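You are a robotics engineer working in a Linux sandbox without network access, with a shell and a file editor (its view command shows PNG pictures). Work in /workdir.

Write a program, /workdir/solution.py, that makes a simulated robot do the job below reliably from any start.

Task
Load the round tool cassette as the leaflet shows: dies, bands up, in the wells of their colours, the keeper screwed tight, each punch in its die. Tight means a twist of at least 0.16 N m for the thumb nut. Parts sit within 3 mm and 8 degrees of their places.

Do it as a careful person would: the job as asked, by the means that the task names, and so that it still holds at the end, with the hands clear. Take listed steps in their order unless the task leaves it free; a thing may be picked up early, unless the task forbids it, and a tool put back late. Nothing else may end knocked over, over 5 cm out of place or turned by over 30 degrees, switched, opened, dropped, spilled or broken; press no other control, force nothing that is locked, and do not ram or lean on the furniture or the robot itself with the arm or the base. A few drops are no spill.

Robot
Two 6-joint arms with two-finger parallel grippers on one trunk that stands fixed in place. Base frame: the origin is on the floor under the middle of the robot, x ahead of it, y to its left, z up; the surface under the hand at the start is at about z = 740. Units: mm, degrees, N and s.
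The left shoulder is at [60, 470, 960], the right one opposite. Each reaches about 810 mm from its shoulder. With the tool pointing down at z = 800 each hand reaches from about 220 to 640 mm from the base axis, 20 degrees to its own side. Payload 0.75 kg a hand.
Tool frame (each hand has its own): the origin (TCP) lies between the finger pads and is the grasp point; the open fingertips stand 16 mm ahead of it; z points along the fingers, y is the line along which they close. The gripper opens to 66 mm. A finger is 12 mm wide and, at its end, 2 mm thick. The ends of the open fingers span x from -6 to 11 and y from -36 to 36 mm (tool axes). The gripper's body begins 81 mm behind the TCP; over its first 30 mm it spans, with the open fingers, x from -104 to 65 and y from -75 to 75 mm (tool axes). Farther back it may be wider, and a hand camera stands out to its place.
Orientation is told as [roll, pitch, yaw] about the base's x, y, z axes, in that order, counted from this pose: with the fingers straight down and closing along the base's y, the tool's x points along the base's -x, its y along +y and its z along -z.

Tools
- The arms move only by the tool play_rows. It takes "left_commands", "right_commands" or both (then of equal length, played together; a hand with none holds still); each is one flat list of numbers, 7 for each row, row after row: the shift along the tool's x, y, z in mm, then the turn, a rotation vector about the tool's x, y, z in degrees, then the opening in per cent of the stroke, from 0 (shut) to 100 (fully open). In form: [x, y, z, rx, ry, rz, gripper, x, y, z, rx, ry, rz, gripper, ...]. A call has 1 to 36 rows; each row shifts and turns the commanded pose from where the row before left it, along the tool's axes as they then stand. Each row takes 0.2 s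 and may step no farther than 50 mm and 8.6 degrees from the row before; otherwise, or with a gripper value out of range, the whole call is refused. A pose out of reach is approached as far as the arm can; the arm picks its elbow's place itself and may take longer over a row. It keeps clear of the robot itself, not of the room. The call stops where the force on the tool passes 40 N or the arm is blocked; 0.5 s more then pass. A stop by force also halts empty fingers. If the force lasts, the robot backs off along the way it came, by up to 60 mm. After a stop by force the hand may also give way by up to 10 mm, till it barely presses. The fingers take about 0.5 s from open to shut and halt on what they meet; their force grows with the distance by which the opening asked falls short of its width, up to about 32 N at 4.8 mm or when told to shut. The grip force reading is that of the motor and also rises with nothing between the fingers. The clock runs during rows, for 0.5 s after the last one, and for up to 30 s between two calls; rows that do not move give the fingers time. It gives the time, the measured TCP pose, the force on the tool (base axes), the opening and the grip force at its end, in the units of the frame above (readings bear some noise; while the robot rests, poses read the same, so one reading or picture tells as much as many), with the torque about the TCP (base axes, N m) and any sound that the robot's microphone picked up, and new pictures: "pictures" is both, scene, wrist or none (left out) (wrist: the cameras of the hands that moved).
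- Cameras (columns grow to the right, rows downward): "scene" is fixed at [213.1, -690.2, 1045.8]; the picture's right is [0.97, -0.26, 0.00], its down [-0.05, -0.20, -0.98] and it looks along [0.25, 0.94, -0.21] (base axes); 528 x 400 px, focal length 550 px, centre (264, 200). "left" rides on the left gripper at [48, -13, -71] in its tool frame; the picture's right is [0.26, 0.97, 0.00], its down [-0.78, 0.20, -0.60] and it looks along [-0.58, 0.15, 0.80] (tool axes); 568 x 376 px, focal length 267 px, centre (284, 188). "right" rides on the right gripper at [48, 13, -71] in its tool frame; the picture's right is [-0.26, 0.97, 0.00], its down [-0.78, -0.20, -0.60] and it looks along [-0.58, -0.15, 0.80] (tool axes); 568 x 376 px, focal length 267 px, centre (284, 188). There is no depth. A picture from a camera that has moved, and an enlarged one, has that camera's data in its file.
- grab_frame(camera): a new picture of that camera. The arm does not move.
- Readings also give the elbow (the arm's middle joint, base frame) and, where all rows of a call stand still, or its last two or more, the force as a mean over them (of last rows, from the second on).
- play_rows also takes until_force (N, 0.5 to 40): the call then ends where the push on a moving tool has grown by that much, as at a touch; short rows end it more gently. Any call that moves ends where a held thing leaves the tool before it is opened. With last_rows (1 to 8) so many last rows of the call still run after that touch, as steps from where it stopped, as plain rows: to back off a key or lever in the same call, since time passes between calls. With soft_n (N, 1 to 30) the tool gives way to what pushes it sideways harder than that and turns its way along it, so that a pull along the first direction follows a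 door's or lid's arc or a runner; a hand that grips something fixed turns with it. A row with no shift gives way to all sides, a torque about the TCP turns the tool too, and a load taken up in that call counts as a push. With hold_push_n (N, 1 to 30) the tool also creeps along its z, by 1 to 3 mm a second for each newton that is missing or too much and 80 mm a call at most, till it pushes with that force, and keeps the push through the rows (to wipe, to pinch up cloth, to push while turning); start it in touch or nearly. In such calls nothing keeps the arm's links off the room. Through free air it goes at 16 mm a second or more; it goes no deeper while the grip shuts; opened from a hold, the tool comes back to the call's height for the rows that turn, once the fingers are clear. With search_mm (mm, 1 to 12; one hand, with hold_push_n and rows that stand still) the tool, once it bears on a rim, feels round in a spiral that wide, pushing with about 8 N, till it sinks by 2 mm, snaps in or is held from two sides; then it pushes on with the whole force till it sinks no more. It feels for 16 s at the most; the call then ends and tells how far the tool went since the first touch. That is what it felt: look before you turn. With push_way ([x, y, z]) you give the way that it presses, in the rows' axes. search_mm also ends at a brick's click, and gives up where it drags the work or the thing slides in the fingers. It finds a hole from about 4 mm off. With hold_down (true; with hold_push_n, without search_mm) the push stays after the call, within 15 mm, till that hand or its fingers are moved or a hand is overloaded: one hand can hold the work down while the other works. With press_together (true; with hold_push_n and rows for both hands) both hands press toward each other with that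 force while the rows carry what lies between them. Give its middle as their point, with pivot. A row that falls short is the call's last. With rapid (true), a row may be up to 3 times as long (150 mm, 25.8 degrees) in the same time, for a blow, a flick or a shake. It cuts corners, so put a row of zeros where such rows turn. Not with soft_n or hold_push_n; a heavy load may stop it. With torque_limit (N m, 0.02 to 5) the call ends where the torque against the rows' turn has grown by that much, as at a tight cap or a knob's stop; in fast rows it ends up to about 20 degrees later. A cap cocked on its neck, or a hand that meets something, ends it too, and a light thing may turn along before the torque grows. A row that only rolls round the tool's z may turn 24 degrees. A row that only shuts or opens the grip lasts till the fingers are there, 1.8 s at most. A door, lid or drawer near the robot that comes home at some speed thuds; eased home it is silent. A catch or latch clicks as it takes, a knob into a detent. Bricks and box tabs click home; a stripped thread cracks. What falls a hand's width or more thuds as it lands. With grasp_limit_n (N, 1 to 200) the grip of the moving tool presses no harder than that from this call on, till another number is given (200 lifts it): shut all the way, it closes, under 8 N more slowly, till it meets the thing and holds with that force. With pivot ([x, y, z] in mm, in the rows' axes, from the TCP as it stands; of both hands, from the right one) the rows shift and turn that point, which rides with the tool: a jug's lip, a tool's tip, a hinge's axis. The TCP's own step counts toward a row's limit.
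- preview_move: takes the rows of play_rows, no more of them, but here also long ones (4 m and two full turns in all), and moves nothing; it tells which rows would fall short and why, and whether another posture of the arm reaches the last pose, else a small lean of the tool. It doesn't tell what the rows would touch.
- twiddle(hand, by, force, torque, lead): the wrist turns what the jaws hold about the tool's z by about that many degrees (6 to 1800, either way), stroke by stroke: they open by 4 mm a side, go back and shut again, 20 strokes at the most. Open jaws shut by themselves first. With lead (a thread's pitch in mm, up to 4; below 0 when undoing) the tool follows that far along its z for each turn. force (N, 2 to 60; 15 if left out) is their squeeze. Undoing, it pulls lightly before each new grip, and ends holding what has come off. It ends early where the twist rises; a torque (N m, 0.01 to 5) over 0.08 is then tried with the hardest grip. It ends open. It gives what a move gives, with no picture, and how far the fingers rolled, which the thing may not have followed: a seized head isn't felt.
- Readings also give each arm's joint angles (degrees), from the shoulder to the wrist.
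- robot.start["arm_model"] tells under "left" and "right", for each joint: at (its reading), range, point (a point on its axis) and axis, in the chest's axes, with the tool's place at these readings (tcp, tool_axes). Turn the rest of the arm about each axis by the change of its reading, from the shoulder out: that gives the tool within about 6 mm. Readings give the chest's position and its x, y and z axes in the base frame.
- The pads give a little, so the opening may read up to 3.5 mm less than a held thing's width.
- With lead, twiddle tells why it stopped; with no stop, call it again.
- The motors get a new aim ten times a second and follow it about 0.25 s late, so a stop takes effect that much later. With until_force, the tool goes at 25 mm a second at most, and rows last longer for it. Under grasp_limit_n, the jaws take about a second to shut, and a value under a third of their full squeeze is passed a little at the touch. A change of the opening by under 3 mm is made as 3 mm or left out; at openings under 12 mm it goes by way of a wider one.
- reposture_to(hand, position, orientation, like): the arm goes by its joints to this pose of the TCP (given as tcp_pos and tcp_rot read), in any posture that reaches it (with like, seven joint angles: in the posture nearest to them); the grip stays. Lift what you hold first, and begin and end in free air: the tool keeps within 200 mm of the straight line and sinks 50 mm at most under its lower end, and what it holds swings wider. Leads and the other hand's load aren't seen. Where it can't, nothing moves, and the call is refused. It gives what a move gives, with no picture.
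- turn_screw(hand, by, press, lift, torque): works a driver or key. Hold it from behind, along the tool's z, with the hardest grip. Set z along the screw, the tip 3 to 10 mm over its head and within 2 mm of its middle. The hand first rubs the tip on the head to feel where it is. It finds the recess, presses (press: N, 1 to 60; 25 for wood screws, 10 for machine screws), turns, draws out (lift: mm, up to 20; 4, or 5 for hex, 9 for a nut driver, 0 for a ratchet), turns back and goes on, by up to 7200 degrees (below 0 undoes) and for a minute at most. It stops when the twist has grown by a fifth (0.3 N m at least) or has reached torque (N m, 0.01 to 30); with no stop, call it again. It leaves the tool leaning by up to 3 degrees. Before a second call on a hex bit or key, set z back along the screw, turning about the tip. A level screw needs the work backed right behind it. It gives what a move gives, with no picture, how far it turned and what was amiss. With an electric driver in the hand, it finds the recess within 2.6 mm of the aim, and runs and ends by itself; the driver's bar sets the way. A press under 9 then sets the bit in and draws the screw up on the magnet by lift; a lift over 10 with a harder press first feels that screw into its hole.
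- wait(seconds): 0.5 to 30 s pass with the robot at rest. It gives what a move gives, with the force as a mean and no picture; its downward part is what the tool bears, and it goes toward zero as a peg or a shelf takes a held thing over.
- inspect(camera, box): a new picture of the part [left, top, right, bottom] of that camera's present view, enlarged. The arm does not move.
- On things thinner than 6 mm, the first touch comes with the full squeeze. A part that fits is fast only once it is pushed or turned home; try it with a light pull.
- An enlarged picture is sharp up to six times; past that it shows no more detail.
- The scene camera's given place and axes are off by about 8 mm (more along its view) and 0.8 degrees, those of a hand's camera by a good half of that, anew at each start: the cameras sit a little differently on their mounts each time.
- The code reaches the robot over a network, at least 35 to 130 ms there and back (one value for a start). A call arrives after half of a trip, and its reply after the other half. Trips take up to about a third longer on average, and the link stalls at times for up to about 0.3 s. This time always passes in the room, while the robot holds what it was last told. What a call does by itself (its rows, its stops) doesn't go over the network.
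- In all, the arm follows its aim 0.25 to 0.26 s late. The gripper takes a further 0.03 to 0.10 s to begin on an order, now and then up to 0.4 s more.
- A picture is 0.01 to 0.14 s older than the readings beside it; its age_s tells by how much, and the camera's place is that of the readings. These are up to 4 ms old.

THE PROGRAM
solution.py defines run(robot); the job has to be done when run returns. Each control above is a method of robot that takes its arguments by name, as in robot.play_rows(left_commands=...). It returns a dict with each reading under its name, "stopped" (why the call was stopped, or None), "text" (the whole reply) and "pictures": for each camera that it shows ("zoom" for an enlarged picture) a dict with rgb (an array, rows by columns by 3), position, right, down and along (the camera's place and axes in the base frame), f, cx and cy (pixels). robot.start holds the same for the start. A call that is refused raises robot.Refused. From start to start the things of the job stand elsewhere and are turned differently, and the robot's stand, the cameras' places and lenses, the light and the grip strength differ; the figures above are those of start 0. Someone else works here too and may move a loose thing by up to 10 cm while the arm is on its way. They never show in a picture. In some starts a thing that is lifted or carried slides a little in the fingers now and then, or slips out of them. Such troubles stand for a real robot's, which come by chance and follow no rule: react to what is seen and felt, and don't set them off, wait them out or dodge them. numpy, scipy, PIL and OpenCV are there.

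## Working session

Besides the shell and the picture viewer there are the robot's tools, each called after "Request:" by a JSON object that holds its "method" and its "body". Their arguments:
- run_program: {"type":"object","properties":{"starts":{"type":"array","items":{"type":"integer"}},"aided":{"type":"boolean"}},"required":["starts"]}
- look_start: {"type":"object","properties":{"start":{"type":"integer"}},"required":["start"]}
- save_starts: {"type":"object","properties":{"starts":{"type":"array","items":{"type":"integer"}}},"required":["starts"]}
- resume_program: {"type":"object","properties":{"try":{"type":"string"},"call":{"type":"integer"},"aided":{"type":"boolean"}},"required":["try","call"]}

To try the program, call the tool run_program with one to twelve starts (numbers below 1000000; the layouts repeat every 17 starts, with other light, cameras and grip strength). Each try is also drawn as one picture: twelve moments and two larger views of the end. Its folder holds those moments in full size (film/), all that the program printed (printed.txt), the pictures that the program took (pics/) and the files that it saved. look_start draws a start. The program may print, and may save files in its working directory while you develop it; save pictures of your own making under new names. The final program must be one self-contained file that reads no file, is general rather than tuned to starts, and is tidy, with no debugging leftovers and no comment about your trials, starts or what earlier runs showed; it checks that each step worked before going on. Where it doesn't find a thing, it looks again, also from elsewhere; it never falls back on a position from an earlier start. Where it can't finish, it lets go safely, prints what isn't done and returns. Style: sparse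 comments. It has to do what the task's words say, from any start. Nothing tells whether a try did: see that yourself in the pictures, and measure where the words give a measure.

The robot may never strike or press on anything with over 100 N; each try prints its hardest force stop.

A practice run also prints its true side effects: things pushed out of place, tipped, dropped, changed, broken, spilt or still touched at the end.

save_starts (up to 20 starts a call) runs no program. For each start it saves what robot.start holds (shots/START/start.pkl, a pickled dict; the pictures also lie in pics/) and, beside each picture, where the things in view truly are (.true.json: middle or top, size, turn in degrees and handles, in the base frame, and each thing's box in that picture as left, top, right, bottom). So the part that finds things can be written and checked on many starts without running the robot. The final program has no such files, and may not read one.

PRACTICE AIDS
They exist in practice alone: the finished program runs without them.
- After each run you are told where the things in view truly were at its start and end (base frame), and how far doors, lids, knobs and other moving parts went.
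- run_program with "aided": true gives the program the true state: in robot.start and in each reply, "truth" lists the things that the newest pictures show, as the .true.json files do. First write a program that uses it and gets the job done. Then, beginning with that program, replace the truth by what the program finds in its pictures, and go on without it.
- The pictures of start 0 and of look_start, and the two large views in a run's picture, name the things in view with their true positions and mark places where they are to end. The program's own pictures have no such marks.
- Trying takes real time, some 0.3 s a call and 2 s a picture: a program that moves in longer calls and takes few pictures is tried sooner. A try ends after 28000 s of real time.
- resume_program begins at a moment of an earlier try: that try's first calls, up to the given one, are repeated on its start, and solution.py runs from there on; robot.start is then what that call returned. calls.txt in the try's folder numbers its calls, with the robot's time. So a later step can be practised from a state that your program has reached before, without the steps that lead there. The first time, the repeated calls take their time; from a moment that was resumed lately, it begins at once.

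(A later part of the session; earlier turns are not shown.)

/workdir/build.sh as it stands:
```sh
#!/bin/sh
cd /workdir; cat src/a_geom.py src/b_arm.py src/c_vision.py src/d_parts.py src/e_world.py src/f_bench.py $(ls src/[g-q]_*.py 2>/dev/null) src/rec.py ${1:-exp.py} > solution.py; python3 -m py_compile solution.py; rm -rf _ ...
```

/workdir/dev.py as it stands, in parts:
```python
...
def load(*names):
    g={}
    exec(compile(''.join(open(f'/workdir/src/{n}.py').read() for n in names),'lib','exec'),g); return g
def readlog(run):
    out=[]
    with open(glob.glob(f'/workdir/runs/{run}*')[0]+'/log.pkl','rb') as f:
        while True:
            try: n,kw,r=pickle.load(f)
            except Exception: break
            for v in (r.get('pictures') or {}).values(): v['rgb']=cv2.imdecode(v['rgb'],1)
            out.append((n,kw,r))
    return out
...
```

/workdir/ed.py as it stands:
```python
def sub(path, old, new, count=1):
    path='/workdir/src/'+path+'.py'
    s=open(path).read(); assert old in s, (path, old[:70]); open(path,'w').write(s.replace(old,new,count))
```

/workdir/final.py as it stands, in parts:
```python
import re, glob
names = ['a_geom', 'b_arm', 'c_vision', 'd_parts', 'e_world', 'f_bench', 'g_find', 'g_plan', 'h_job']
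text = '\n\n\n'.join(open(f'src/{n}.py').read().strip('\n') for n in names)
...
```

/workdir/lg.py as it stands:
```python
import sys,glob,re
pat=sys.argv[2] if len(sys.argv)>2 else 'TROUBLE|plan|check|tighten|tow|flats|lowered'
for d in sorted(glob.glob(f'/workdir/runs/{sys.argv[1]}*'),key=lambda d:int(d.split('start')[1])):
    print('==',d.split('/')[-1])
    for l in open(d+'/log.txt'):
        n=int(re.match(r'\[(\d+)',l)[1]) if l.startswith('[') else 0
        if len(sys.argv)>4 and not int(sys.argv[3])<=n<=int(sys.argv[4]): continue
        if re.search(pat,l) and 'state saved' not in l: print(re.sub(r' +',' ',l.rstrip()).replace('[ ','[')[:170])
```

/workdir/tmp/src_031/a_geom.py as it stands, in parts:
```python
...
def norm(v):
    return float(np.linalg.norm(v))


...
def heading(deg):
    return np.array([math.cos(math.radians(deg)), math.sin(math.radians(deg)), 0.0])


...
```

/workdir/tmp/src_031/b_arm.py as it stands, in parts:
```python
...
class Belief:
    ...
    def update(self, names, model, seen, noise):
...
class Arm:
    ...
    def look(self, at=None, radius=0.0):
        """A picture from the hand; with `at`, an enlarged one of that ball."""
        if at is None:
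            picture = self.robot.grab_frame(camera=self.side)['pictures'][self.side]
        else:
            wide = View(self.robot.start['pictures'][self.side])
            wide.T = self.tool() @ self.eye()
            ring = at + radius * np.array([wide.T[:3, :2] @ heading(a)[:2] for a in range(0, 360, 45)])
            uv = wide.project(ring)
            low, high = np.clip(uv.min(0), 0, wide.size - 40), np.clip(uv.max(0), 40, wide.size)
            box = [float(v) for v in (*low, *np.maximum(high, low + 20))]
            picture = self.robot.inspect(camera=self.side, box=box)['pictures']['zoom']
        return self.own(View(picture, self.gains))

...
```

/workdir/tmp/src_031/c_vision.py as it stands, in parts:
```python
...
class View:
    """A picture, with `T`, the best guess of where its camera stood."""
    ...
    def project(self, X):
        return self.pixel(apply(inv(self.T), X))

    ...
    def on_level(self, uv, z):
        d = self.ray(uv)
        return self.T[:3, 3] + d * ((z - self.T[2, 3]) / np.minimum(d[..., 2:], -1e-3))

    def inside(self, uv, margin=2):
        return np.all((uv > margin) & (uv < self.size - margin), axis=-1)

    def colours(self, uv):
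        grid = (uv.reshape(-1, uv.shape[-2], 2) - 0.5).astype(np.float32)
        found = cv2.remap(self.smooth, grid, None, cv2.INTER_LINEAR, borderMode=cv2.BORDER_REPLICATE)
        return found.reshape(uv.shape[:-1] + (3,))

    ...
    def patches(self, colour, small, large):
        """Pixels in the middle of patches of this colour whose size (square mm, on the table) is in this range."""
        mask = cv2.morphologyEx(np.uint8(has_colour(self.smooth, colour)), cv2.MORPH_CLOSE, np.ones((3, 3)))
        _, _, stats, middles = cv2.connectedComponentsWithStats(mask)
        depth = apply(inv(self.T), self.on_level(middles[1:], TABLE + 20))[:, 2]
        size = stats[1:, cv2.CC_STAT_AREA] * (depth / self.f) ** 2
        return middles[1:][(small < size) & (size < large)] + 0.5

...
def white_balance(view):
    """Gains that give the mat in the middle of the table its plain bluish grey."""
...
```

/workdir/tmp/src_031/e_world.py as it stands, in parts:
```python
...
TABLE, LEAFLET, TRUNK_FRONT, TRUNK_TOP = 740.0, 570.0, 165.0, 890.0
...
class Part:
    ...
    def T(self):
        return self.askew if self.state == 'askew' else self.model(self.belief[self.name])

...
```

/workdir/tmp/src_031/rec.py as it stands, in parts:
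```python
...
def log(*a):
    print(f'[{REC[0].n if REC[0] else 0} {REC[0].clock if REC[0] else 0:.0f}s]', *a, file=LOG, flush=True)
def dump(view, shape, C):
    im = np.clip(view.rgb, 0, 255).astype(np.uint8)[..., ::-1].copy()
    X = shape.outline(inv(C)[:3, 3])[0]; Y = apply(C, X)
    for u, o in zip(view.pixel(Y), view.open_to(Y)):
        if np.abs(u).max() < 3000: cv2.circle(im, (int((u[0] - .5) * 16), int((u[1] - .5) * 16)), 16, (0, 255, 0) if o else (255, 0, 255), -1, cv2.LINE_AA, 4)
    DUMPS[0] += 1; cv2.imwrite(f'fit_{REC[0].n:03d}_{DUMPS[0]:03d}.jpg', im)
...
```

View /workdir/tmp/m.png

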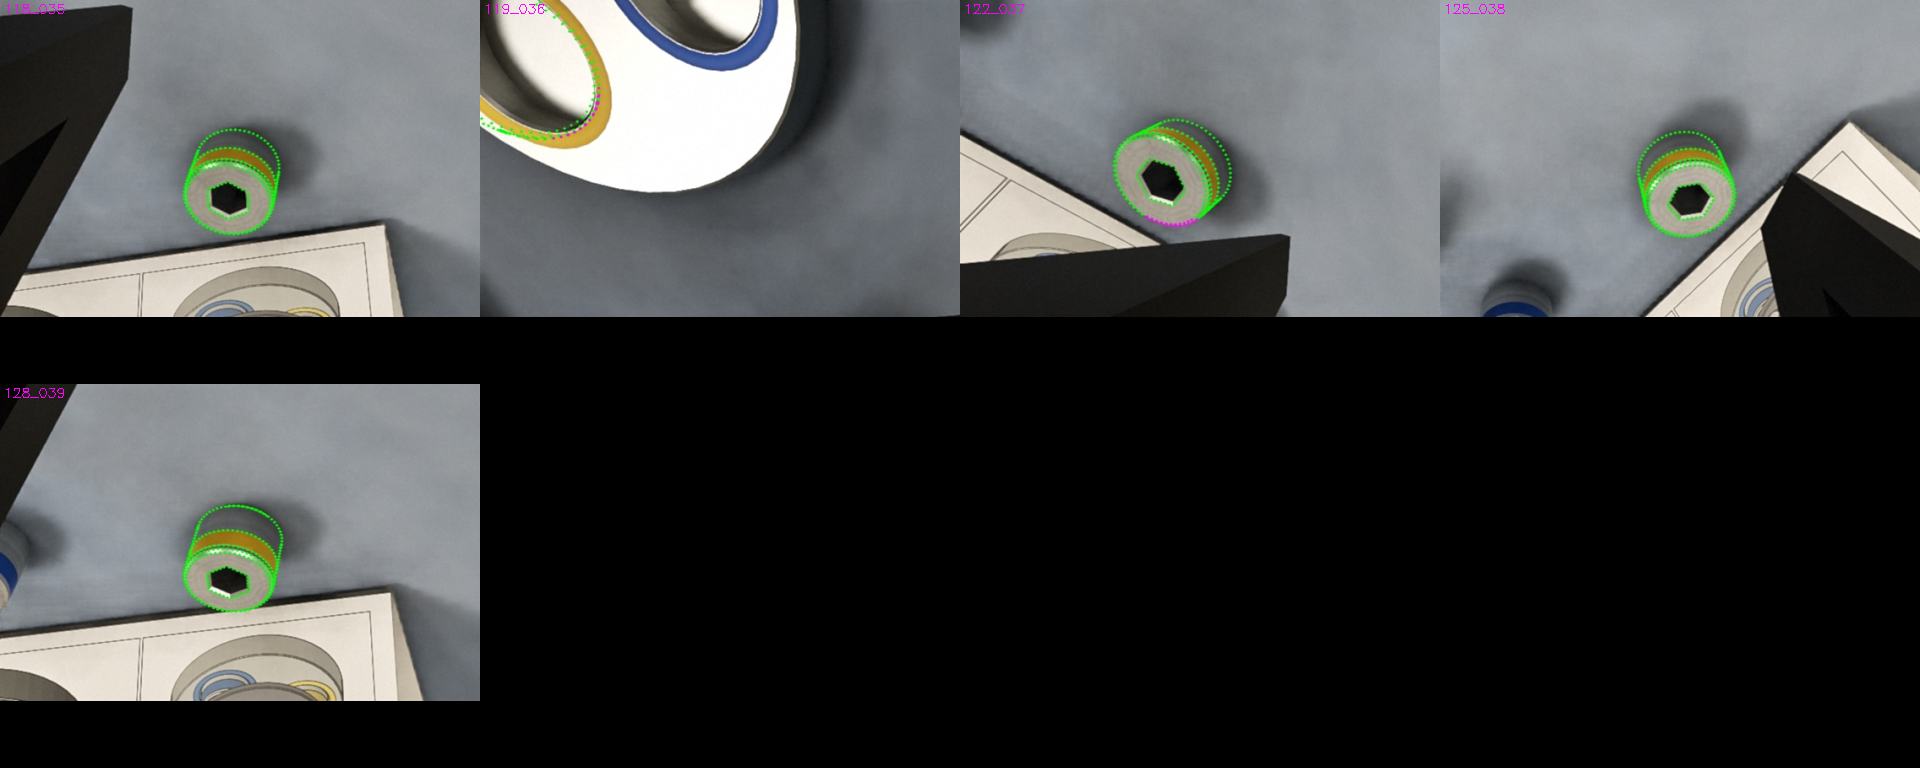

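```bash
cd /workdir && cat > t38.py <<'E'
from dev import *
g=load('a_geom','b_arm','c_vision','d_parts','e_world'); globals().update(g)
rows=[]
for run in sorted(glob.glob('runs/02[457]_*')+glob.glob('runs/032_*')):
    L=[]
    with open(run+'/log.pkl','rb') as f:
        while True:
            try: n,kw,r=pickle.load(f)
            except Exception: break
            if n in('start','grab_frame'):
                for v in r['pictures'].values(): v['rgb']=cv2.imdecode(v['rgb'],1)
                L.append((n,kw,r))
    gains={s:white_balance(View(L[0][2]['pictures'][s])) for s in('left','right')}
    for i,(n,kw,r) in enumerate(L[1:]):
        s=kw['camera']; v=View(r['pictures'][s],gains[s]); T=r['truth']
        box=lambda t:t['box'] if not isinstance(t['box'],dict) else t['box'].get(s)
        inb=lambda p,b,m=0:b and b[0]-m<=p[0]<=b[2]+m and b[1]-m<=p[1]<=b[3]+m
        for col in('red','yellow','blue','brass'):
            for p in v.patches(col,8,1400):
                at=v.on_level(p,TABLE+19)
                if not(540<at[0]<720 and -450<at[1]<520 and norm((at-v.T[:3,3])[:2])<340): continue
                real=[t['name'] for t in T if inb(p,box(t),2) and any(k in t['name'] for k in('die','punch','nut','base','keeper'))]
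                leaf=any(inb(p,box(t)) for t in T if 'leaflet' in t['name'])
                if any('base' in x or 'stand' in x for x in real) or (real and not any((col if col!='brass' else 'nut') in x for x in real)): continue
                if not real and not leaf: continue
                radius=9 if real and 'punch' in real[0] else 17
                ring=np.array([(radius+more)*heading(a) for more in(8,18,28) for a in range(0,360,15)])
                uv=v.project(ring+(*at[:2],TABLE)); c=v.colours(uv); c=c[v.inside(uv)&(c.mean(1)>45)]
                if len(c)<10: continue
                rows.append((run,i,col,bool(real),at[0],c,p))
pickle.dump(rows,open('tmp/mat.pkl','wb')); print(len(rows),sum(r[3] for r in rows))
E
python3 t38.py && python3 - <<'E'
import pickle,numpy as np
np.set_printoptions(precision=3,suppress=True,linewidth=200)
rows=pickle.load(open('/workdir/tmp/mat.pkl','rb'))
def share(c,lo):
    r,g,b=(c/(c.mean(1,keepdims=True)+10)).T
    return np.mean(((lo<b-r)&(b-r<0.3))|(g-np.maximum(r,b)>0.04))
for lo in (0.075,0.06,0.05,0.04,0.03,0.02):
    for need in (0.25,0.35):
        R=[share(r[5],lo)>need for r in rows if r[3]]; F=[share(r[5],lo)>need for r in rows if not r[3] and r[4]>580]
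        print(lo,need,'real pass %.3f (%d)'%(np.mean(R),len(R)),'drawing pass %.3f (%d)'%(np.mean(F),len(F)))
q=lambda c:np.percentile((c[:,2]-c[:,0])/(c.mean(1)+10),70)
print('real',np.percentile([q(r[5]) for r in rows if r[3]],[0,1,2,5,10,25,50,75]))
print('draw',np.percentile([q(r[5]) for r in rows if not r[3]],[25,50,75,90,95,98,99,100]))
E
```

```text
Traceback (most recent call last):
  File "/workdir/t38.py", line 22, in <module>
    real=[t['name'] for t in T if inb(p,box(t),2) and any(k in t['name'] for k in('die','punch','nut','base','keeper'))]
                                        ~~~^^^
  File "/workdir/t38.py", line 16, in <lambda>
    box=lambda t:t['box'] if not isinstance(t['box'],dict) else t['box'].get(s)
                                            ~^^^^^^^
KeyError: 'box'
```

```bash
cd /workdir && python3 - <<'E'
import pickle
f=open('/workdir/runs/032_start116/log.pkl','rb')
while True:
    n,kw,r=pickle.load(f)
    if n=='grab_frame': print(r['truth'][:2], [t for t in r['truth'] if 'leaf' in t['name']]); break
E
```

```text
[{'name': 'cassette base', 'centre': [430.0, 64.0, 769.0], 'size': [120.0, 120.0, 58.0], 'yaw': 97.0, 'tilt': 0, 'foot_top_z': [740.0, 798.0]}, {'name': 'red upsetting die', 'centre': [303.0, 124.0, 753.0], 'size': [34.0, 34.0, 26.0], 'yaw': 157.0, 'tilt': 0, 'foot_top_z': [740.0, 766.0]}] []
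```

```bash
cd /workdir && python3 - <<'E'
s=open('t38.py').read()
s=s.replace("""real=[t['name'] for t in T if inb(p,box(t),2) and any(k in t['name'] for k in('die','punch','nut','base','keeper'))]""","""near=lambda t:norm((v.on_level(p,t['centre'][2]+(20 if 'punch' in t['name'] and t['tilt']<10 else 6))-t['centre'])[:2])<(90 if 'base' in t['name'] or 'stand' in t['name'] else 38)
                real=[t['name'] for t in T if near(t) and 'leaflet' not in t['name']]""")
s=s.replace("""leaf=any(inb(p,box(t)) for t in T if 'leaflet' in t['name'])""","leaf=at[0]>600 and at[1]>-230")
s=s.replace("if any('base' in x or 'stand' in x for x in real) or","if any('base' in x for x in real) or")
open('t38.py','w').write(s)
E
python3 t38.py && cat > t39.py <<'E'
import pickle,numpy as np
np.set_printoptions(precision=3,suppress=True,linewidth=200)
rows=pickle.load(open('/workdir/tmp/mat.pkl','rb'))
def share(c,lo):
    r,g,b=(c/(c.mean(1,keepdims=True)+10)).T
    return np.mean(((lo<b-r)&(b-r<0.3))|(g-np.maximum(r,b)>0.04))
for lo in (0.075,0.06,0.05,0.04,0.03,0.02):
    for need in (0.25,0.35):
        R=[share(r[5],lo)>need for r in rows if r[3]]; F=[share(r[5],lo)>need for r in rows if not r[3] and r[4]>580]
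        print(lo,need,'real pass %.3f (%d)'%(np.mean(R),len(R)),'drawing pass %.3f (%d)'%(np.mean(F),len(F)))
q=lambda c:np.percentile((c[:,2]-c[:,0])/(c.mean(1)+10),70)
print('real',np.percentile([q(r[5]) for r in rows if r[3]],[0,1,2,5,10,25,50,75]))
print('draw',np.percentile([q(r[5]) for r in rows if not r[3]],[25,50,75,90,95,98,99,100]))
E
python3 t39.py
```

```text
1043 440
0.075 0.25 real pass 0.959 (440) drawing pass 0.053 (603)
0.075 0.35 real pass 0.905 (440) drawing pass 0.048 (603)
0.06 0.25 real pass 0.984 (440) drawing pass 0.065 (603)
0.06 0.35 real pass 0.930 (440) drawing pass 0.056 (603)
0.05 0.25 real pass 1.000 (440) drawing pass 0.096 (603)
0.05 0.35 real pass 0.959 (440) drawing pass 0.068 (603)
0.04 0.25 real pass 1.000 (440) drawing pass 0.111 (603)
0.04 0.35 real pass 0.968 (440) drawing pass 0.086 (603)
0.03 0.25 real pass 1.000 (440) drawing pass 0.161 (603)
0.03 0.35 real pass 0.977 (440) drawing pass 0.111 (603)
0.02 0.25 real pass 1.000 (440) drawing pass 0.212 (603)
0.02 0.35 real pass 0.984 (440) drawing pass 0.146 (603)
real [-0.014  0.006  0.014  0.042  0.06   0.136  0.152  0.163]
draw [-0.027 -0.01   0.014  0.046  0.076  0.158  0.167  0.207]
```

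```bash
cd /workdir && python3 - <<'E'
from ed import sub
sub('c_vision', "((0.075 < b - r) & (b - r < 0.3))", "((0.05 < b - r) & (b - r < 0.3))")
E
./build.sh; python3 lg.py 032_start110 'TROUBLE|TRUTH (blue|red|yellow) punch|plan|rummage|judge|confirm' 285 400 | cut -c1-160
```

```text
== 032_start110
[292 473s] TROUBLE right hand: stopped in row 5 (right hand): the held thing left the tool; the commanded pose is now the measured one
[294 478s] TRUTH blue punch [605.0, -235.0, 749.0] -139.0 90 | believed lost 0 [0. 0. 31.] 0
[297 480s] confirm blue punch [(0.18, 0), (0.55, 90), (0.31, 90)] [630.13 -253.86 740. 132. ]
[300 482s] confirm blue punch [(0.14, 0), (0.54, 90), (0.34, 90)] [629.65 -253.7 740. 132. ]
[303 486s] confirm blue punch [(0.1, 0), (0.6, 90), (0.45, 90)] [630.24 -253.68 740. 132. ]
[303 486s] TRUTH blue punch [605.0, -235.0, 749.0] -139.0 90 | believed loose 90 [608.68 -229.18 748.56] 132
[303 486s] plan blue punch right cost 17.8 lean -30 yaw 132 open 40.0 rest (array([270., -75., 740.]), 0)
[311 502s] TROUBLE right hand: stopped in row 5 (right hand): the held thing left the tool; the commanded pose is now the measured one
[313 506s] TRUTH blue punch [617.0, -259.0, 749.0] -143.0 90 | believed lost 90 [0. 0. 31.] 0
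[316 510s] confirm blue punch [(0.55, 90), (0.47, 90)] [642.85 -276.34 740. 132. ]
[319 514s] confirm blue punch [(0.55, 90), (0.48, 90)] [642.48 -276.19 740. 132. ]
[322 518s] confirm blue punch [(0.14, 0), (0.46, 90), (0.54, 90), (0.16, 180)] [636.04 -282.03 740. 120. ]
[325 522s] confirm blue punch [(0.44, 90), (0.5, 90)] [642.52 -276.74 740. 132. ]
[328 524s] confirm blue punch [(0.53, 90), (0.46, 90)] [642.13 -277.53 740. 132. ]
[329 524s] rummage blue punch 0.53 [640.5 -279.01 748.68 -71.39 -56.88 -2.52] -1.6 True
[329 524s] judge blue punch [-337.27 -253.65 -7.79 -99.1 9.59 -69.69] False
[329 524s] TRUTH blue punch [617.0, -259.0, 749.0] -143.0 90 | believed askew 90 [621.88 -254.24 747.99] 127
[329 524s] plan blue punch right cost 19.1 lean -31 yaw 127 open 40.0 rest (array([270., -75., 740.]), 0)
[331 532s] judge blue punch [-337.17 -253.53 -7.96 -104.58 -37.31 -104.94] False
[333 534s] judge blue punch [-337.19 -253.33 -7.61 -104.87 -37.39 -104.93] False
[345 554s] TRUTH blue punch [266.0, -77.0, 771.0] -45.0 0 | believed loose 0 [269.19 -75.32 770.92] -11
[345 554s] plan blue punch left cost 0.5 lean 10 yaw -71 open 40.0 rest None
[354 572s] TRUTH blue punch [266.0, -77.0, 812.0] -45.0 0 | believed held 0 [0. 0. 31.] 0
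[369 590s] judge blue punch [1.09 -0.84 0.05 -0.63 -0.55 0.03] True
[369 590s] TRUTH blue punch [396.0, 63.0, 787.0] -56.0 0 | believed seated 0 [397.94 66.33 787.38] -22
```

Request:
{"method": "run_program", "body": {"starts": [200,201,202,203,204,205,206,207,208,209,210,211], "aided": true}}

```text
start 200: the program ran to its end; ended at 615 s after 389 calls; force stops 0; side effects: none; picture: runs/033_start200/film.png
truly, at the start (base frame, mm): cassette base middle [555.0, 68.0, 769.0], turned 110.0 degrees; red upsetting die middle [406.0, 63.0, 753.0], turned -155.0 degrees; red upsetting punch middle [565.0, -253.0, 771.0], turned -66.0 degrees; yellow hexagon die middle [290.0, 74.0, 753.0], turned 132.0 degrees; yellow hexagon punch middle [367.0, -102.0, 771.0], turned -19.0 degrees; blue piercing die middle [350.0, 300.0, 753.0], turned -161.0 degrees; blue piercing punch middle [498.0, -173.0, 771.0], turned -111.0 degrees; keeper disc middle [366.0, -192.0, 748.0], turned -173.0 degrees; thumb nut middle [372.0, 202.0, 748.0], turned 122.0 degrees; carbide segment middle [395.0, -387.0, 754.0], turned 110.0 degrees; punch stand middle [560.0, -135.0, 752.0], turned -90.0 degrees; carbide segment middle [460.0, -387.0, 754.0], turned -110.0 degrees; carbide segment middle [395.0, -445.0, 754.0], turned -10.0 degrees; carbide segment middle [525.0, -387.0, 754.0], turned 40.0 degrees
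truly, at the end (base frame, mm): cassette base middle [502.0, 108.0, 769.0], turned 104.0 degrees; red upsetting die middle [470.0, 100.0, 759.0], turned -129.0 degrees; red upsetting punch middle [470.0, 100.0, 787.0], turned 1.0 degrees; yellow hexagon die middle [525.0, 84.0, 759.0], turned -106.0 degrees; yellow hexagon punch middle [525.0, 84.0, 787.0], turned 14.0 degrees; blue piercing die middle [511.0, 140.0, 759.0], turned 89.0 degrees; blue piercing punch middle [511.0, 140.0, 787.0], turned -96.0 degrees; keeper disc middle [502.0, 108.0, 780.0], turned -135.0 degrees; thumb nut middle [502.0, 108.0, 797.0], turned 163.0 degrees; carbide segment middle [395.0, -445.0, 754.0], turned -10.0 degrees; carbide segment middle [395.0, -387.0, 754.0], turned 110.0 degrees; carbide segment middle [460.0, -445.0, 754.0], turned 10.0 degrees; carbide segment middle [460.0, -387.0, 754.0], turned -110.0 degrees; flanged casing middle [465.0, -570.0, 757.0], turned -90.0 degrees; carbide segment middle [525.0, -445.0, 754.0], turned 175.0 degrees; carbide segment middle [525.0, -387.0, 754.0], turned 40.0 degrees
The wrist reads a twist of 0.33 N m at the nut.
The cassette is loaded.

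start 201: the program ran to its end; ended at 554 s after 371 calls; force stops 0; side effects: none; picture: runs/033_start201/film.png
truly, at the start (base frame, mm): cassette base middle [430.0, 64.0, 769.0], turned 97.0 degrees; red upsetting die middle [303.0, 124.0, 753.0], turned 157.0 degrees; red upsetting punch middle [552.0, 54.0, 771.0], turned 16.0 degrees; yellow hexagon die middle [549.0, 213.0, 753.0], turned 72.0 degrees; yellow hexagon punch middle [583.0, -120.0, 771.0], turned -61.0 degrees; blue piercing die middle [606.0, 46.0, 753.0], turned -172.0 degrees; blue piercing punch middle [457.0, -135.0, 749.0], turned -117.0 degrees; keeper disc middle [344.0, -105.0, 748.0], turned -121.0 degrees; thumb nut middle [454.0, -249.0, 748.0], turned 77.0 degrees; carbide segment middle [345.0, -387.0, 754.0], turned 110.0 degrees; carbide segment middle [410.0, -387.0, 754.0], turned -110.0 degrees; punch stand middle [516.0, -128.0, 752.0], turned -96.0 degrees; carbide segment middle [475.0, -387.0, 754.0], turned 40.0 degrees; carbide segment middle [345.0, -445.0, 754.0], turned -10.0 degrees; carbide segment middle [410.0, -445.0, 754.0], turned 10.0 degrees; carbide segment middle [475.0, -445.0, 754.0], turned 175.0 degrees
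truly, at the end (base frame, mm): cassette base middle [428.0, 66.0, 769.0], turned 96.0 degrees; red upsetting die middle [395.0, 63.0, 759.0], turned 170.0 degrees; red upsetting punch middle [395.0, 63.0, 787.0], turned 23.0 degrees; yellow hexagon die middle [447.0, 39.0, 759.0], turned 64.0 degrees; yellow hexagon punch middle [447.0, 39.0, 787.0], turned -59.0 degrees; blue piercing die middle [441.0, 96.0, 759.0], turned 73.0 degrees; blue piercing punch middle [441.0, 96.0, 787.0], turned 149.0 degrees; keeper disc middle [428.0, 66.0, 780.0], turned -143.0 degrees; thumb nut middle [428.0, 66.0, 797.0], turned 143.0 degrees; carbide segment middle [345.0, -445.0, 754.0], turned -10.0 degrees; carbide segment middle [345.0, -387.0, 754.0], turned 110.0 degrees; carbide segment middle [410.0, -445.0, 754.0], turned 10.0 degrees; carbide segment middle [410.0, -387.0, 754.0], turned -110.0 degrees; flanged casing middle [415.0, -570.0, 757.0], turned -90.0 degrees; carbide segment middle [475.0, -445.0, 754.0], turned 175.0 degrees; carbide segment middle [475.0, -387.0, 754.0], turned 40.0 degrees
the red die is not where it was
The wrist reads a twist of 0.31 N m at the nut.
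The cassette is loaded.

start 202: the program ran to its end; ended at 553 s after 381 calls; force stops 0; side effects: none; picture: runs/033_start202/film.png
truly, at the start (base frame, mm): cassette base middle [370.0, 25.0, 769.0], turned 180.0 degrees; red upsetting die middle [290.0, 220.0, 753.0], turned -16.0 degrees; red upsetting punch middle [580.0, -121.0, 771.0], turned 52.0 degrees; yellow hexagon die middle [516.0, 46.0, 753.0], turned -30.0 degrees; yellow hexagon punch middle [525.0, -16.0, 771.0], turned 1.0 degrees; blue piercing die middle [516.0, 284.0, 753.0], turned -103.0 degrees; blue piercing punch middle [344.0, -99.0, 771.0], turned 70.0 degrees; keeper disc middle [383.0, -251.0, 748.0], turned 128.0 degrees; thumb nut middle [577.0, -178.0, 748.0], turned -46.0 degrees; punch stand middle [510.0, -135.0, 752.0], turned -90.0 degrees; carbide segment middle [345.0, -387.0, 754.0], turned 110.0 degrees; carbide segment middle [410.0, -387.0, 754.0], turned -110.0 degrees; carbide segment middle [475.0, -387.0, 754.0], turned 40.0 degrees; carbide segment middle [345.0, -445.0, 754.0], turned -10.0 degrees; carbide segment middle [410.0, -445.0, 754.0], turned 10.0 degrees; carbide segment middle [475.0, -445.0, 754.0], turned 175.0 degrees
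truly, at the end (base frame, mm): cassette base middle [368.0, 26.0, 769.0], turned 179.0 degrees; red upsetting die middle [368.0, -7.0, 759.0], turned -18.0 degrees; red upsetting punch middle [368.0, -7.0, 787.0], turned 66.0 degrees; yellow hexagon die middle [397.0, 42.0, 759.0], turned -91.0 degrees; yellow hexagon punch middle [397.0, 42.0, 787.0], turned -30.0 degrees; blue piercing die middle [340.0, 44.0, 759.0], turned -92.0 degrees; blue piercing punch middle [340.0, 44.0, 787.0], turned 41.0 degrees; keeper disc middle [368.0, 26.0, 780.0], turned 179.0 degrees; thumb nut middle [368.0, 26.0, 797.0], turned 18.0 degrees; carbide segment middle [345.0, -445.0, 754.0], turned -10.0 degrees; carbide segment middle [345.0, -387.0, 754.0], turned 110.0 degrees; carbide segment middle [410.0, -445.0, 754.0], turned 10.0 degrees; carbide segment middle [410.0, -387.0, 754.0], turned -110.0 degrees; flanged casing middle [415.0, -570.0, 757.0], turned -90.0 degrees; carbide segment middle [475.0, -445.0, 754.0], turned 175.0 degrees; carbide segment middle [475.0, -387.0, 754.0], turned 40.0 degrees
The wrist reads a twist of 0.34 N m at the nut.
The cassette is loaded.

start 203: the program ran to its end; ended at 1157 s after 739 calls; force stops 0; side effects: none; picture: runs/033_start203/film.png
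truly, at the start (base frame, mm): cassette base middle [361.0, 120.0, 769.0], turned 127.0 degrees; red upsetting die middle [512.0, 88.0, 753.0], turned -78.0 degrees; red upsetting punch middle [378.0, -91.0, 771.0], turned -14.0 degrees; yellow hexagon die middle [301.0, 263.0, 753.0], turned -73.0 degrees; yellow hexagon punch middle [527.0, -226.0, 771.0], turned -14.0 degrees; blue piercing die middle [486.0, 280.0, 753.0], turned 0.0 degrees; blue piercing punch middle [618.0, -88.0, 771.0], turned 4.0 degrees; keeper disc middle [615.0, 64.0, 748.0], turned 80.0 degrees; thumb nut middle [408.0, -1.0, 748.0], turned 136.0 degrees; carbide segment middle [395.0, -337.0, 754.0], turned 110.0 degrees; carbide segment middle [460.0, -337.0, 754.0], turned -110.0 degrees; punch stand middle [560.0, -85.0, 752.0], turned -90.0 degrees; carbide segment middle [395.0, -395.0, 754.0], turned -10.0 degrees; carbide segment middle [525.0, -337.0, 754.0], turned 40.0 degrees; carbide segment middle [460.0, -395.0, 754.0], turned 10.0 degrees; carbide segment middle [525.0, -395.0, 754.0], turned 175.0 degrees
truly, at the end (base frame, mm): cassette base middle [359.0, 122.0, 769.0], turned 126.0 degrees; red upsetting die middle [332.0, 102.0, 759.0], turned -34.0 degrees; red upsetting punch middle [332.0, 102.0, 787.0], turned -27.0 degrees; yellow hexagon die middle [390.0, 108.0, 759.0], turned -84.0 degrees; yellow hexagon punch middle [390.0, 108.0, 787.0], turned 36.0 degrees; blue piercing punch middle [689.0, -102.0, 749.0], turned -176.0 degrees; keeper disc middle [360.0, 121.0, 780.0], turned 125.0 degrees; thumb nut middle [359.0, 122.0, 797.0], turned 145.0 degrees; carbide segment middle [395.0, -395.0, 754.0], turned -10.0 degrees; carbide segment middle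 [395.0, -337.0, 754.0], turned 110.0 degrees; carbide segment middle [460.0, -395.0, 754.0], turned 10.0 degrees; flanged casing middle [465.0, -520.0, 757.0], turned -90.0 degrees; carbide segment middle [460.0, -337.0, 754.0], turned -110.0 degrees; carbide segment middle [525.0, -395.0, 754.0], turned 175.0 degrees; carbide segment middle [525.0, -337.0, 754.0], turned 40.0 degrees; clamp ring middle [465.0, -645.0, 748.0], turned -70.0 degrees
The wrist reads a twist of 0.32 N m at the nut.
right hand: stopped in row 6 (right hand): the held thing left the tool; the commanded pose is now the measured one
no hand can bring the blue punch to its place
no hand can bring the blue punch to its place
the blue punch is not seen where it was left
the blue punch is not seen where it was left
left hand: out of reach
Not done: blue punch (not found)

start 204: the program ran to its end; ended at 472 s after 304 calls; force stops 0; side effects: none; picture: runs/033_start204/film.png
truly, at the start (base frame, mm): cassette base middle [383.0, 162.0, 769.0], turned -79.0 degrees; red upsetting die middle [601.0, 350.0, 753.0], turned -82.0 degrees; red upsetting punch middle [398.0, 34.0, 771.0], turned -154.0 degrees; yellow hexagon die middle [434.0, 295.0, 753.0], turned 125.0 degrees; yellow hexagon punch middle [566.0, 153.0, 771.0], turned -117.0 degrees; blue piercing die middle [502.0, 150.0, 753.0], turned -172.0 degrees; blue piercing punch middle [492.0, -163.0, 771.0], turned 17.0 degrees; keeper disc middle [351.0, -77.0, 748.0], turned -176.0 degrees; thumb nut middle [580.0, -153.0, 748.0], turned 156.0 degrees; punch stand middle [510.0, -35.0, 752.0], turned -90.0 degrees; carbide segment middle [345.0, -287.0, 754.0], turned 110.0 degrees; carbide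 segment middle [410.0, -287.0, 754.0], turned -110.0 degrees; carbide segment middle [475.0, -287.0, 754.0], turned 40.0 degrees; carbide segment middle [345.0, -345.0, 754.0], turned -10.0 degrees; carbide segment middle [410.0, -345.0, 754.0], turned 10.0 degrees; carbide segment middle [475.0, -345.0, 754.0], turned 175.0 degrees
truly, at the end (base frame, mm): cassette base middle [382.0, 163.0, 769.0], turned -79.0 degrees; red upsetting die middle [415.0, 169.0, 759.0], turned 39.0 degrees; red upsetting punch middle [415.0, 169.0, 787.0], turned -127.0 degrees; yellow hexagon die middle [361.0, 188.0, 759.0], turned 132.0 degrees; yellow hexagon punch middle [361.0, 188.0, 787.0], turned -109.0 degrees; blue piercing die middle [372.0, 132.0, 759.0], turned 141.0 degrees; blue piercing punch middle [372.0, 132.0, 787.0], turned 82.0 degrees; keeper disc middle [383.0, 163.0, 780.0], turned 161.0 degrees; thumb nut middle [382.0, 163.0, 797.0], turned 114.0 degrees; carbide segment middle [345.0, -345.0, 754.0], turned -10.0 degrees; flanged casing middle [415.0, -470.0, 757.0], turned -90.0 degrees; carbide segment middle [345.0, -287.0, 754.0], turned 110.0 degrees; carbide segment middle [410.0, -345.0, 754.0], turned 10.0 degrees; carbide segment middle [410.0, -287.0, 754.0], turned -110.0 degrees; clamp ring middle [415.0, -595.0, 748.0], turned -70.0 degrees; carbide segment middle [475.0, -345.0, 754.0], turned 175.0 degrees
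The wrist reads a twist of 0.31 N m at the nut.
The cassette is loaded.

start 205: the program ran to its end; ended at 533 s after 339 calls; force stops 0; side effects: none; picture: runs/033_start205/film.png
truly, at the start (base frame, mm): cassette base middle [362.0, 151.0, 769.0], turned -62.0 degrees; red upsetting die middle [466.0, 304.0, 753.0], turned -140.0 degrees; red upsetting punch middle [452.0, -100.0, 771.0], turned 144.0 degrees; yellow hexagon die middle [441.0, -35.0, 753.0], turned 95.0 degrees; yellow hexagon punch middle [535.0, 178.0, 771.0], turned -87.0 degrees; blue piercing die middle [370.0, 398.0, 753.0], turned 166.0 degrees; blue piercing punch middle [529.0, 111.0, 771.0], turned 139.0 degrees; keeper disc middle [318.0, -23.0, 748.0], turned -80.0 degrees; thumb nut middle [302.0, -129.0, 748.0], turned -54.0 degrees; carbide segment middle [345.0, -287.0, 754.0], turned 110.0 degrees; carbide segment middle [410.0, -287.0, 754.0], turned -110.0 degrees; punch stand middle [510.0, -35.0, 752.0], turned -90.0 degrees; carbide segment middle [475.0, -287.0, 754.0], turned 40.0 degrees; carbide segment middle [345.0, -345.0, 754.0], turned -10.0 degrees; leaflet middle [695.0, 188.0, 873.0], turned -92.0 degrees; carbide segment middle [410.0, -345.0, 754.0], turned 10.0 degrees
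truly, at the end (base frame, mm): cassette base middle [361.0, 152.0, 769.0], turned -64.0 degrees; red upsetting die middle [391.0, 166.0, 759.0], turned -117.0 degrees; red upsetting punch middle [391.0, 166.0, 787.0], turned -139.0 degrees; yellow hexagon die middle [334.0, 170.0, 759.0], turned 145.0 degrees; yellow hexagon punch middle [334.0, 170.0, 787.0], turned -95.0 degrees; blue piercing die middle [358.0, 119.0, 759.0], turned 118.0 degrees; blue piercing punch middle [359.0, 118.0, 787.0], turned 126.0 degrees; keeper disc middle [361.0, 152.0, 780.0], turned -65.0 degrees; thumb nut middle [361.0, 152.0, 797.0], turned -33.0 degrees; carbide segment middle [345.0, -345.0, 754.0], turned -10.0 degrees; flanged casing middle [415.0, -470.0, 757.0], turned -90.0 degrees; carbide segment middle [345.0, -287.0, 754.0], turned 110.0 degrees; carbide segment middle [410.0, -345.0, 754.0], turned 10.0 degrees; carbide segment middle [410.0, -287.0, 754.0], turned -110.0 degrees; clamp ring middle [415.0, -595.0, 748.0], turned -70.0 degrees; carbide segment middle [475.0, -345.0, 754.0], turned 175.0 degrees
The wrist reads a twist of 0.33 N m at the nut.
The cassette is loaded.

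start 206: the program ran to its end; ended at 435 s after 287 calls; force stops 0; side effects: none; picture: runs/033_start206/film.png
truly, at the start (base frame, mm): cassette base middle [433.0, 126.0, 769.0], turned -88.0 degrees; red upsetting die middle [314.0, 355.0, 753.0], turned -156.0 degrees; red upsetting punch middle [528.0, 73.0, 771.0], turned 80.0 degrees; yellow hexagon die middle [341.0, 248.0, 753.0], turned -161.0 degrees; yellow hexagon punch middle [280.0, -133.0, 771.0], turned -111.0 degrees; blue piercing die middle [402.0, 300.0, 753.0], turned 161.0 degrees; blue piercing punch middle [380.0, -129.0, 771.0], turned -80.0 degrees; keeper disc middle [379.0, -26.0, 748.0], turned -86.0 degrees; thumb nut middle [482.0, 248.0, 748.0], turned 150.0 degrees; carbide segment middle [345.0, -287.0, 754.0], turned 110.0 degrees; punch stand middle [510.0, -35.0, 752.0], turned -90.0 degrees; carbide segment middle [410.0, -287.0, 754.0], turned -110.0 degrees; carbide segment middle [345.0, -345.0, 754.0], turned -10.0 degrees; carbide segment middle [410.0, -345.0, 754.0], turned 10.0 degrees; carbide segment middle [475.0, -345.0, 754.0], turned 175.0 degrees; leaflet middle [710.0, 21.0, 873.0], turned -92.0 degrees
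truly, at the end (base frame, mm): cassette base middle [433.0, 126.0, 769.0], turned -89.0 degrees; red upsetting die middle [466.0, 127.0, 759.0], turned -146.0 degrees; red upsetting punch middle [466.0, 127.0, 787.0], turned 86.0 degrees; yellow hexagon die middle [416.0, 154.0, 759.0], turned -179.0 degrees; yellow hexagon punch middle [416.0, 154.0, 787.0], turned -119.0 degrees; blue piercing die middle [417.0, 98.0, 759.0], turned 95.0 degrees; blue piercing punch middle [417.0, 97.0, 787.0], turned 12.0 degrees; keeper disc middle [433.0, 126.0, 780.0], turned -89.0 degrees; thumb nut middle [433.0, 126.0, 797.0], turned 158.0 degrees; carbide segment middle [345.0, -345.0, 754.0], turned -10.0 degrees; flanged casing middle [415.0, -470.0, 757.0], turned -90.0 degrees; carbide segment middle [345.0, -287.0, 754.0], turned 110.0 degrees; carbide segment middle [410.0, -345.0, 754.0], turned 10.0 degrees; carbide segment middle [410.0, -287.0, 754.0], turned -110.0 degrees; clamp ring middle [415.0, -595.0, 748.0], turned -70.0 degrees; carbide segment middle [475.0, -345.0, 754.0], turned 175.0 degrees
the red die is not where it was
The wrist reads a twist of 0.33 N m at the nut.
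The cassette is loaded.

start 207: the program ran to its end; ended at 541 s after 363 calls; force stops 0; side effects: none; picture: runs/033_start207/film.png
truly, at the start (base frame, mm): cassette base middle [484.0, 333.0, 769.0], turned 0.0 degrees; red upsetting die middle [301.0, 233.0, 753.0], turned -171.0 degrees; red upsetting punch middle [505.0, -184.0, 771.0], turned 100.0 degrees; yellow hexagon die middle [336.0, 141.0, 753.0], turned 47.0 degrees; yellow hexagon punch middle [426.0, 191.0, 771.0], turned -128.0 degrees; blue piercing die middle [486.0, 127.0, 753.0], turned -72.0 degrees; blue piercing punch middle [422.0, -117.0, 771.0], turned -150.0 degrees; keeper disc middle [452.0, 5.0, 748.0], turned -75.0 degrees; thumb nut middle [559.0, 148.0, 748.0], turned 147.0 degrees; punch stand middle [560.0, -35.0, 752.0], turned -90.0 degrees; carbide segment middle [395.0, -287.0, 754.0], turned 110.0 degrees; carbide segment middle [460.0, -287.0, 754.0], turned -110.0 degrees; carbide segment middle [525.0, -287.0, 754.0], turned 40.0 degrees; carbide segment middle [395.0, -345.0, 754.0], turned -10.0 degrees; carbide segment middle [460.0, -345.0, 754.0], turned 10.0 degrees; leaflet middle [774.0, 67.0, 873.0], turned -86.0 degrees
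truly, at the end (base frame, mm): cassette base middle [483.0, 333.0, 769.0], turned 0.0 degrees; red upsetting die middle [484.0, 366.0, 759.0], turned 171.0 degrees; red upsetting punch middle [484.0, 366.0, 787.0], turned 115.0 degrees; yellow hexagon die middle [455.0, 316.0, 759.0], turned 90.0 degrees; yellow hexagon punch middle [455.0, 316.0, 787.0], turned -91.0 degrees; blue piercing die middle [512.0, 316.0, 759.0], turned -91.0 degrees; blue piercing punch middle [512.0, 316.0, 787.0], turned -98.0 degrees; keeper disc middle [483.0, 333.0, 780.0], turned -1.0 degrees; thumb nut middle [483.0, 333.0, 797.0], turned -34.0 degrees; carbide segment middle [395.0, -345.0, 754.0], turned -10.0 degrees; flanged casing middle [465.0, -470.0, 757.0], turned -90.0 degrees; carbide segment middle [395.0, -287.0, 754.0], turned 110.0 degrees; carbide segment middle [460.0, -345.0, 754.0], turned 10.0 degrees; clamp ring middle [465.0, -595.0, 748.0], turned -70.0 degrees; carbide segment middle [525.0, -345.0, 754.0], turned 175.0 degrees
The wrist reads a twist of 0.32 N m at the nut.
The cassette is loaded.

start 208: the program ran to its end; ended at 529 s after 368 calls; force stops 0; side effects: none; picture: runs/033_start208/film.png
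truly, at the start (base frame, mm): cassette base middle [401.0, 104.0, 769.0], turned -89.0 degrees; red upsetting die middle [529.0, 75.0, 753.0], turned -174.0 degrees; red upsetting punch middle [448.0, -16.0, 771.0], turned 141.0 degrees; yellow hexagon die middle [283.0, 75.0, 753.0], turned 157.0 degrees; yellow hexagon punch middle [518.0, -137.0, 771.0], turned 41.0 degrees; blue piercing die middle [479.0, 358.0, 753.0], turned 135.0 degrees; blue piercing punch middle [548.0, 247.0, 771.0], turned 57.0 degrees; keeper disc middle [356.0, -49.0, 748.0], turned 87.0 degrees; thumb nut middle [334.0, 247.0, 748.0], turned 169.0 degrees; carbide segment middle [345.0, -287.0, 754.0], turned 110.0 degrees; punch stand middle [510.0, -35.0, 752.0], turned -90.0 degrees; carbide segment middle [345.0, -345.0, 754.0], turned -10.0 degrees; leaflet middle [729.0, 129.0, 873.0], turned -87.0 degrees
truly, at the end (base frame, mm): cassette base middle [400.0, 104.0, 769.0], turned -91.0 degrees; red upsetting die middle [433.0, 103.0, 759.0], turned -139.0 degrees; red upsetting punch middle [433.0, 103.0, 787.0], turned 161.0 degrees; yellow hexagon die middle [384.0, 133.0, 759.0], turned 179.0 degrees; yellow hexagon punch middle [385.0, 133.0, 787.0], turned 59.0 degrees; blue piercing die middle [383.0, 76.0, 759.0], turned 67.0 degrees; blue piercing punch middle [383.0, 75.0, 787.0], turned 97.0 degrees; keeper disc middle [400.0, 104.0, 780.0], turned 149.0 degrees; thumb nut middle [400.0, 104.0, 797.0], turned 166.0 degrees; carbide segment middle [345.0, -345.0, 754.0], turned -10.0 degrees; flanged casing middle [415.0, -470.0, 757.0], turned -90.0 degrees; carbide segment middle [345.0, -287.0, 754.0], turned 110.0 degrees; carbide segment middle [410.0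, -345.0, 754.0], turned 10.0 degrees; clamp ring middle [415.0, -595.0, 748.0], turned -70.0 degrees; carbide segment middle [475.0, -345.0, 754.0], turned 175.0 degrees; carbide segment middle [475.0, -287.0, 754.0], turned 40.0 degrees
The wrist reads a twist of 0.22 N m at the nut.
The cassette is loaded.

start 209: the program ran to its end; ended at 636 s after 406 calls; force stops 0; side effects: none; picture: runs/033_start209/film.png
truly, at the start (base frame, mm): cassette base middle [490.0, 58.0, 769.0], turned -91.0 degrees; red upsetting die middle [403.0, 274.0, 753.0], turned -59.0 degrees; red upsetting punch middle [535.0, -35.0, 771.0], turned 68.0 degrees; yellow hexagon die middle [547.0, 220.0, 753.0], turned 98.0 degrees; yellow hexagon punch middle [635.0, -66.0, 749.0], turned 135.0 degrees; blue piercing die middle [321.0, 139.0, 753.0], turned -144.0 degrees; blue piercing punch middle [527.0, 151.0, 771.0], turned -65.0 degrees; keeper disc middle [366.0, -212.0, 748.0], turned 141.0 degrees; thumb nut middle [333.0, 24.0, 748.0], turned 5.0 degrees; carbide segment middle [395.0, -387.0, 754.0], turned 110.0 degrees
truly, at the end (base frame, mm): cassette base middle [471.0, 78.0, 769.0], turned -90.0 degrees; red upsetting die middle [504.0, 78.0, 759.0], turned 5.0 degrees; red upsetting punch middle [504.0, 78.0, 787.0], turned 90.0 degrees; yellow hexagon die middle [454.0, 107.0, 759.0], turned 119.0 degrees; yellow hexagon punch middle [454.0, 107.0, 787.0], turned 179.0 degrees; blue piercing die middle [454.0, 50.0, 759.0], turned -163.0 degrees; blue piercing punch middle [455.0, 50.0, 787.0], turned -116.0 degrees; keeper disc middle [471.0, 78.0, 780.0], turned 151.0 degrees; thumb nut middle [471.0, 78.0, 797.0],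 turned 38.0 degrees; carbide segment middle [395.0, -445.0, 754.0], turned -10.0 degrees; carbide segment middle [395.0, -387.0, 754.0], turned 110.0 degrees; carbide segment middle [460.0, -445.0, 754.0], turned 10.0 degrees; carbide segment middle [460.0, -387.0, 754.0], turned -110.0 degrees; flanged casing middle [465.0, -570.0, 757.0], turned -90.0 degrees; carbide segment middle [525.0, -445.0, 754.0], turned 175.0 degrees; carbide segment middle [525.0, -387.0, 754.0], turned 40.0 degrees
The wrist reads a twist of 0.32 N m at the nut.
The cassette is loaded.

start 210: the program ran to its end; ended at 507 s after 328 calls; force stops 0; side effects: none; picture: runs/033_start210/film.png
truly, at the start (base frame, mm): cassette base middle [475.0, 77.0, 769.0], turned -89.0 degrees; red upsetting die middle [576.0, 152.0, 753.0], turned -85.0 degrees; red upsetting punch middle [553.0, 214.0, 771.0], turned -132.0 degrees; yellow hexagon die middle [293.0, 303.0, 753.0], turned -5.0 degrees; yellow hexagon punch middle [405.0, 181.0, 771.0], turned -20.0 degrees; blue piercing die middle [576.0, 73.0, 753.0], turned -169.0 degrees; blue piercing punch middle [446.0, -205.0, 771.0], turned 115.0 degrees; keeper disc middle [405.0, -76.0, 748.0], turned -89.0 degrees; thumb nut middle [320.0, 15.0, 748.0], turned 143.0 degrees; punch stand middle [560.0, -85.0, 752.0], turned -90.0 degrees; carbide segment middle [395.0, -337.0, 754.0], turned 110.0 degrees
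truly, at the end (base frame, mm): cassette base middle [473.0, 79.0, 769.0], turned -91.0 degrees; red upsetting die middle [506.0, 79.0, 759.0], turned -62.0 degrees; red upsetting punch middle [506.0, 79.0, 787.0], turned -107.0 degrees; yellow hexagon die middle [457.0, 108.0, 759.0], turned 0.0 degrees; yellow hexagon punch middle [457.0, 108.0, 787.0], turned -60.0 degrees; blue piercing die middle [456.0, 51.0, 759.0], turned -121.0 degrees; blue piercing punch middle [455.0, 51.0, 787.0], turned 173.0 degrees; keeper disc middle [473.0, 79.0, 780.0], turned -92.0 degrees; thumb nut middle [473.0, 79.0, 797.0], turned -157.0 degrees; carbide segment middle [395.0, -395.0, 754.0], turned -10.0 degrees; carbide segment middle [395.0, -337.0, 754.0], turned 110.0 degrees; carbide segment middle [460.0, -395.0, 754.0], turned 10.0 degrees; flanged casing middle [465.0, -520.0, 757.0], turned -90.0 degrees; carbide segment middle [460.0, -337.0, 754.0], turned -110.0 degrees; carbide segment middle [525.0, -395.0, 754.0], turned 175.0 degrees; carbide segment middle [525.0, -337.0, 754.0], turned 40.0 degrees
left hand: stopped in row 5 (left hand): the held thing left the tool; the commanded pose is now the measured one
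The wrist reads a twist of 0.24 N m at the nut.
The cassette is loaded.

start 211: the program ran to its end; ended at 470 s after 328 calls; force stops 0; side effects: none; picture: runs/033_start211/film.png
truly, at the start (base frame, mm): cassette base middle [378.0, 126.0, 769.0], turned -100.0 degrees; red upsetting die middle [317.0, 356.0, 753.0], turned -41.0 degrees; red upsetting punch middle [529.0, 167.0, 771.0], turned 178.0 degrees; yellow hexagon die middle [396.0, 297.0, 753.0], turned -2.0 degrees; yellow hexagon punch middle [531.0, 113.0, 771.0], turned -125.0 degrees; blue piercing die middle [503.0, 328.0, 753.0], turned -164.0 degrees; blue piercing punch middle [257.0, -130.0, 771.0], turned -76.0 degrees; keeper disc middle [392.0, -38.0, 748.0], turned -1.0 degrees; thumb nut middle [286.0, -7.0, 748.0], turned -115.0 degrees; punch stand middle [510.0, -35.0, 752.0], turned -90.0 degrees; carbide segment middle [345.0, -287.0, 754.0], turned 110.0 degrees; carbide segment middle [410.0, -287.0, 754.0], turned -110.0 degrees; carbide segment middle [475.0, -287.0, 754.0], turned 40.0 degrees; carbide segment middle [345.0, -345.0, 754.0], turned -10.0 degrees; carbide segment middle [410.0, -345.0, 754.0], turned 10.0 degrees; leaflet middle [752.0, 95.0, 873.0], turned -103.0 degrees
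truly, at the end (base frame, mm): cassette base middle [378.0, 127.0, 769.0], turned -100.0 degrees; red upsetting die middle [410.0, 121.0, 759.0], turned -54.0 degrees; red upsetting punch middle [410.0, 121.0, 787.0], turned -170.0 degrees; yellow hexagon die middle [367.0, 158.0, 759.0], turned -10.0 degrees; yellow hexagon punch middle [366.0, 158.0, 787.0], turned -130.0 degrees; blue piercing die middle [357.0, 102.0, 759.0], turned 147.0 degrees; blue piercing punch middle [357.0, 102.0, 787.0], turned -136.0 degrees; keeper disc middle [378.0, 127.0, 780.0], turned 20.0 degrees; thumb nut middle [378.0, 127.0, 797.0], turned -88.0 degrees; carbide segment middle [345.0, -345.0, 754.0], turned -10.0 degrees; flanged casing middle [415.0, -470.0, 757.0], turned -90.0 degrees; carbide segment middle [410.0, -345.0, 754.0], turned 10.0 degrees; carbide segment middle [345.0, -287.0, 754.0], turned 110.0 degrees; carbide segment middle [410.0, -287.0, 754.0], turned -110.0 degrees; clamp ring middle [415.0, -595.0, 748.0], turned -70.0 degrees; carbide segment middle [475.0, -345.0, 754.0], turned 175.0 degrees
The wrist reads a twist of 0.33 N m at the nut.
The cassette is loaded.
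```

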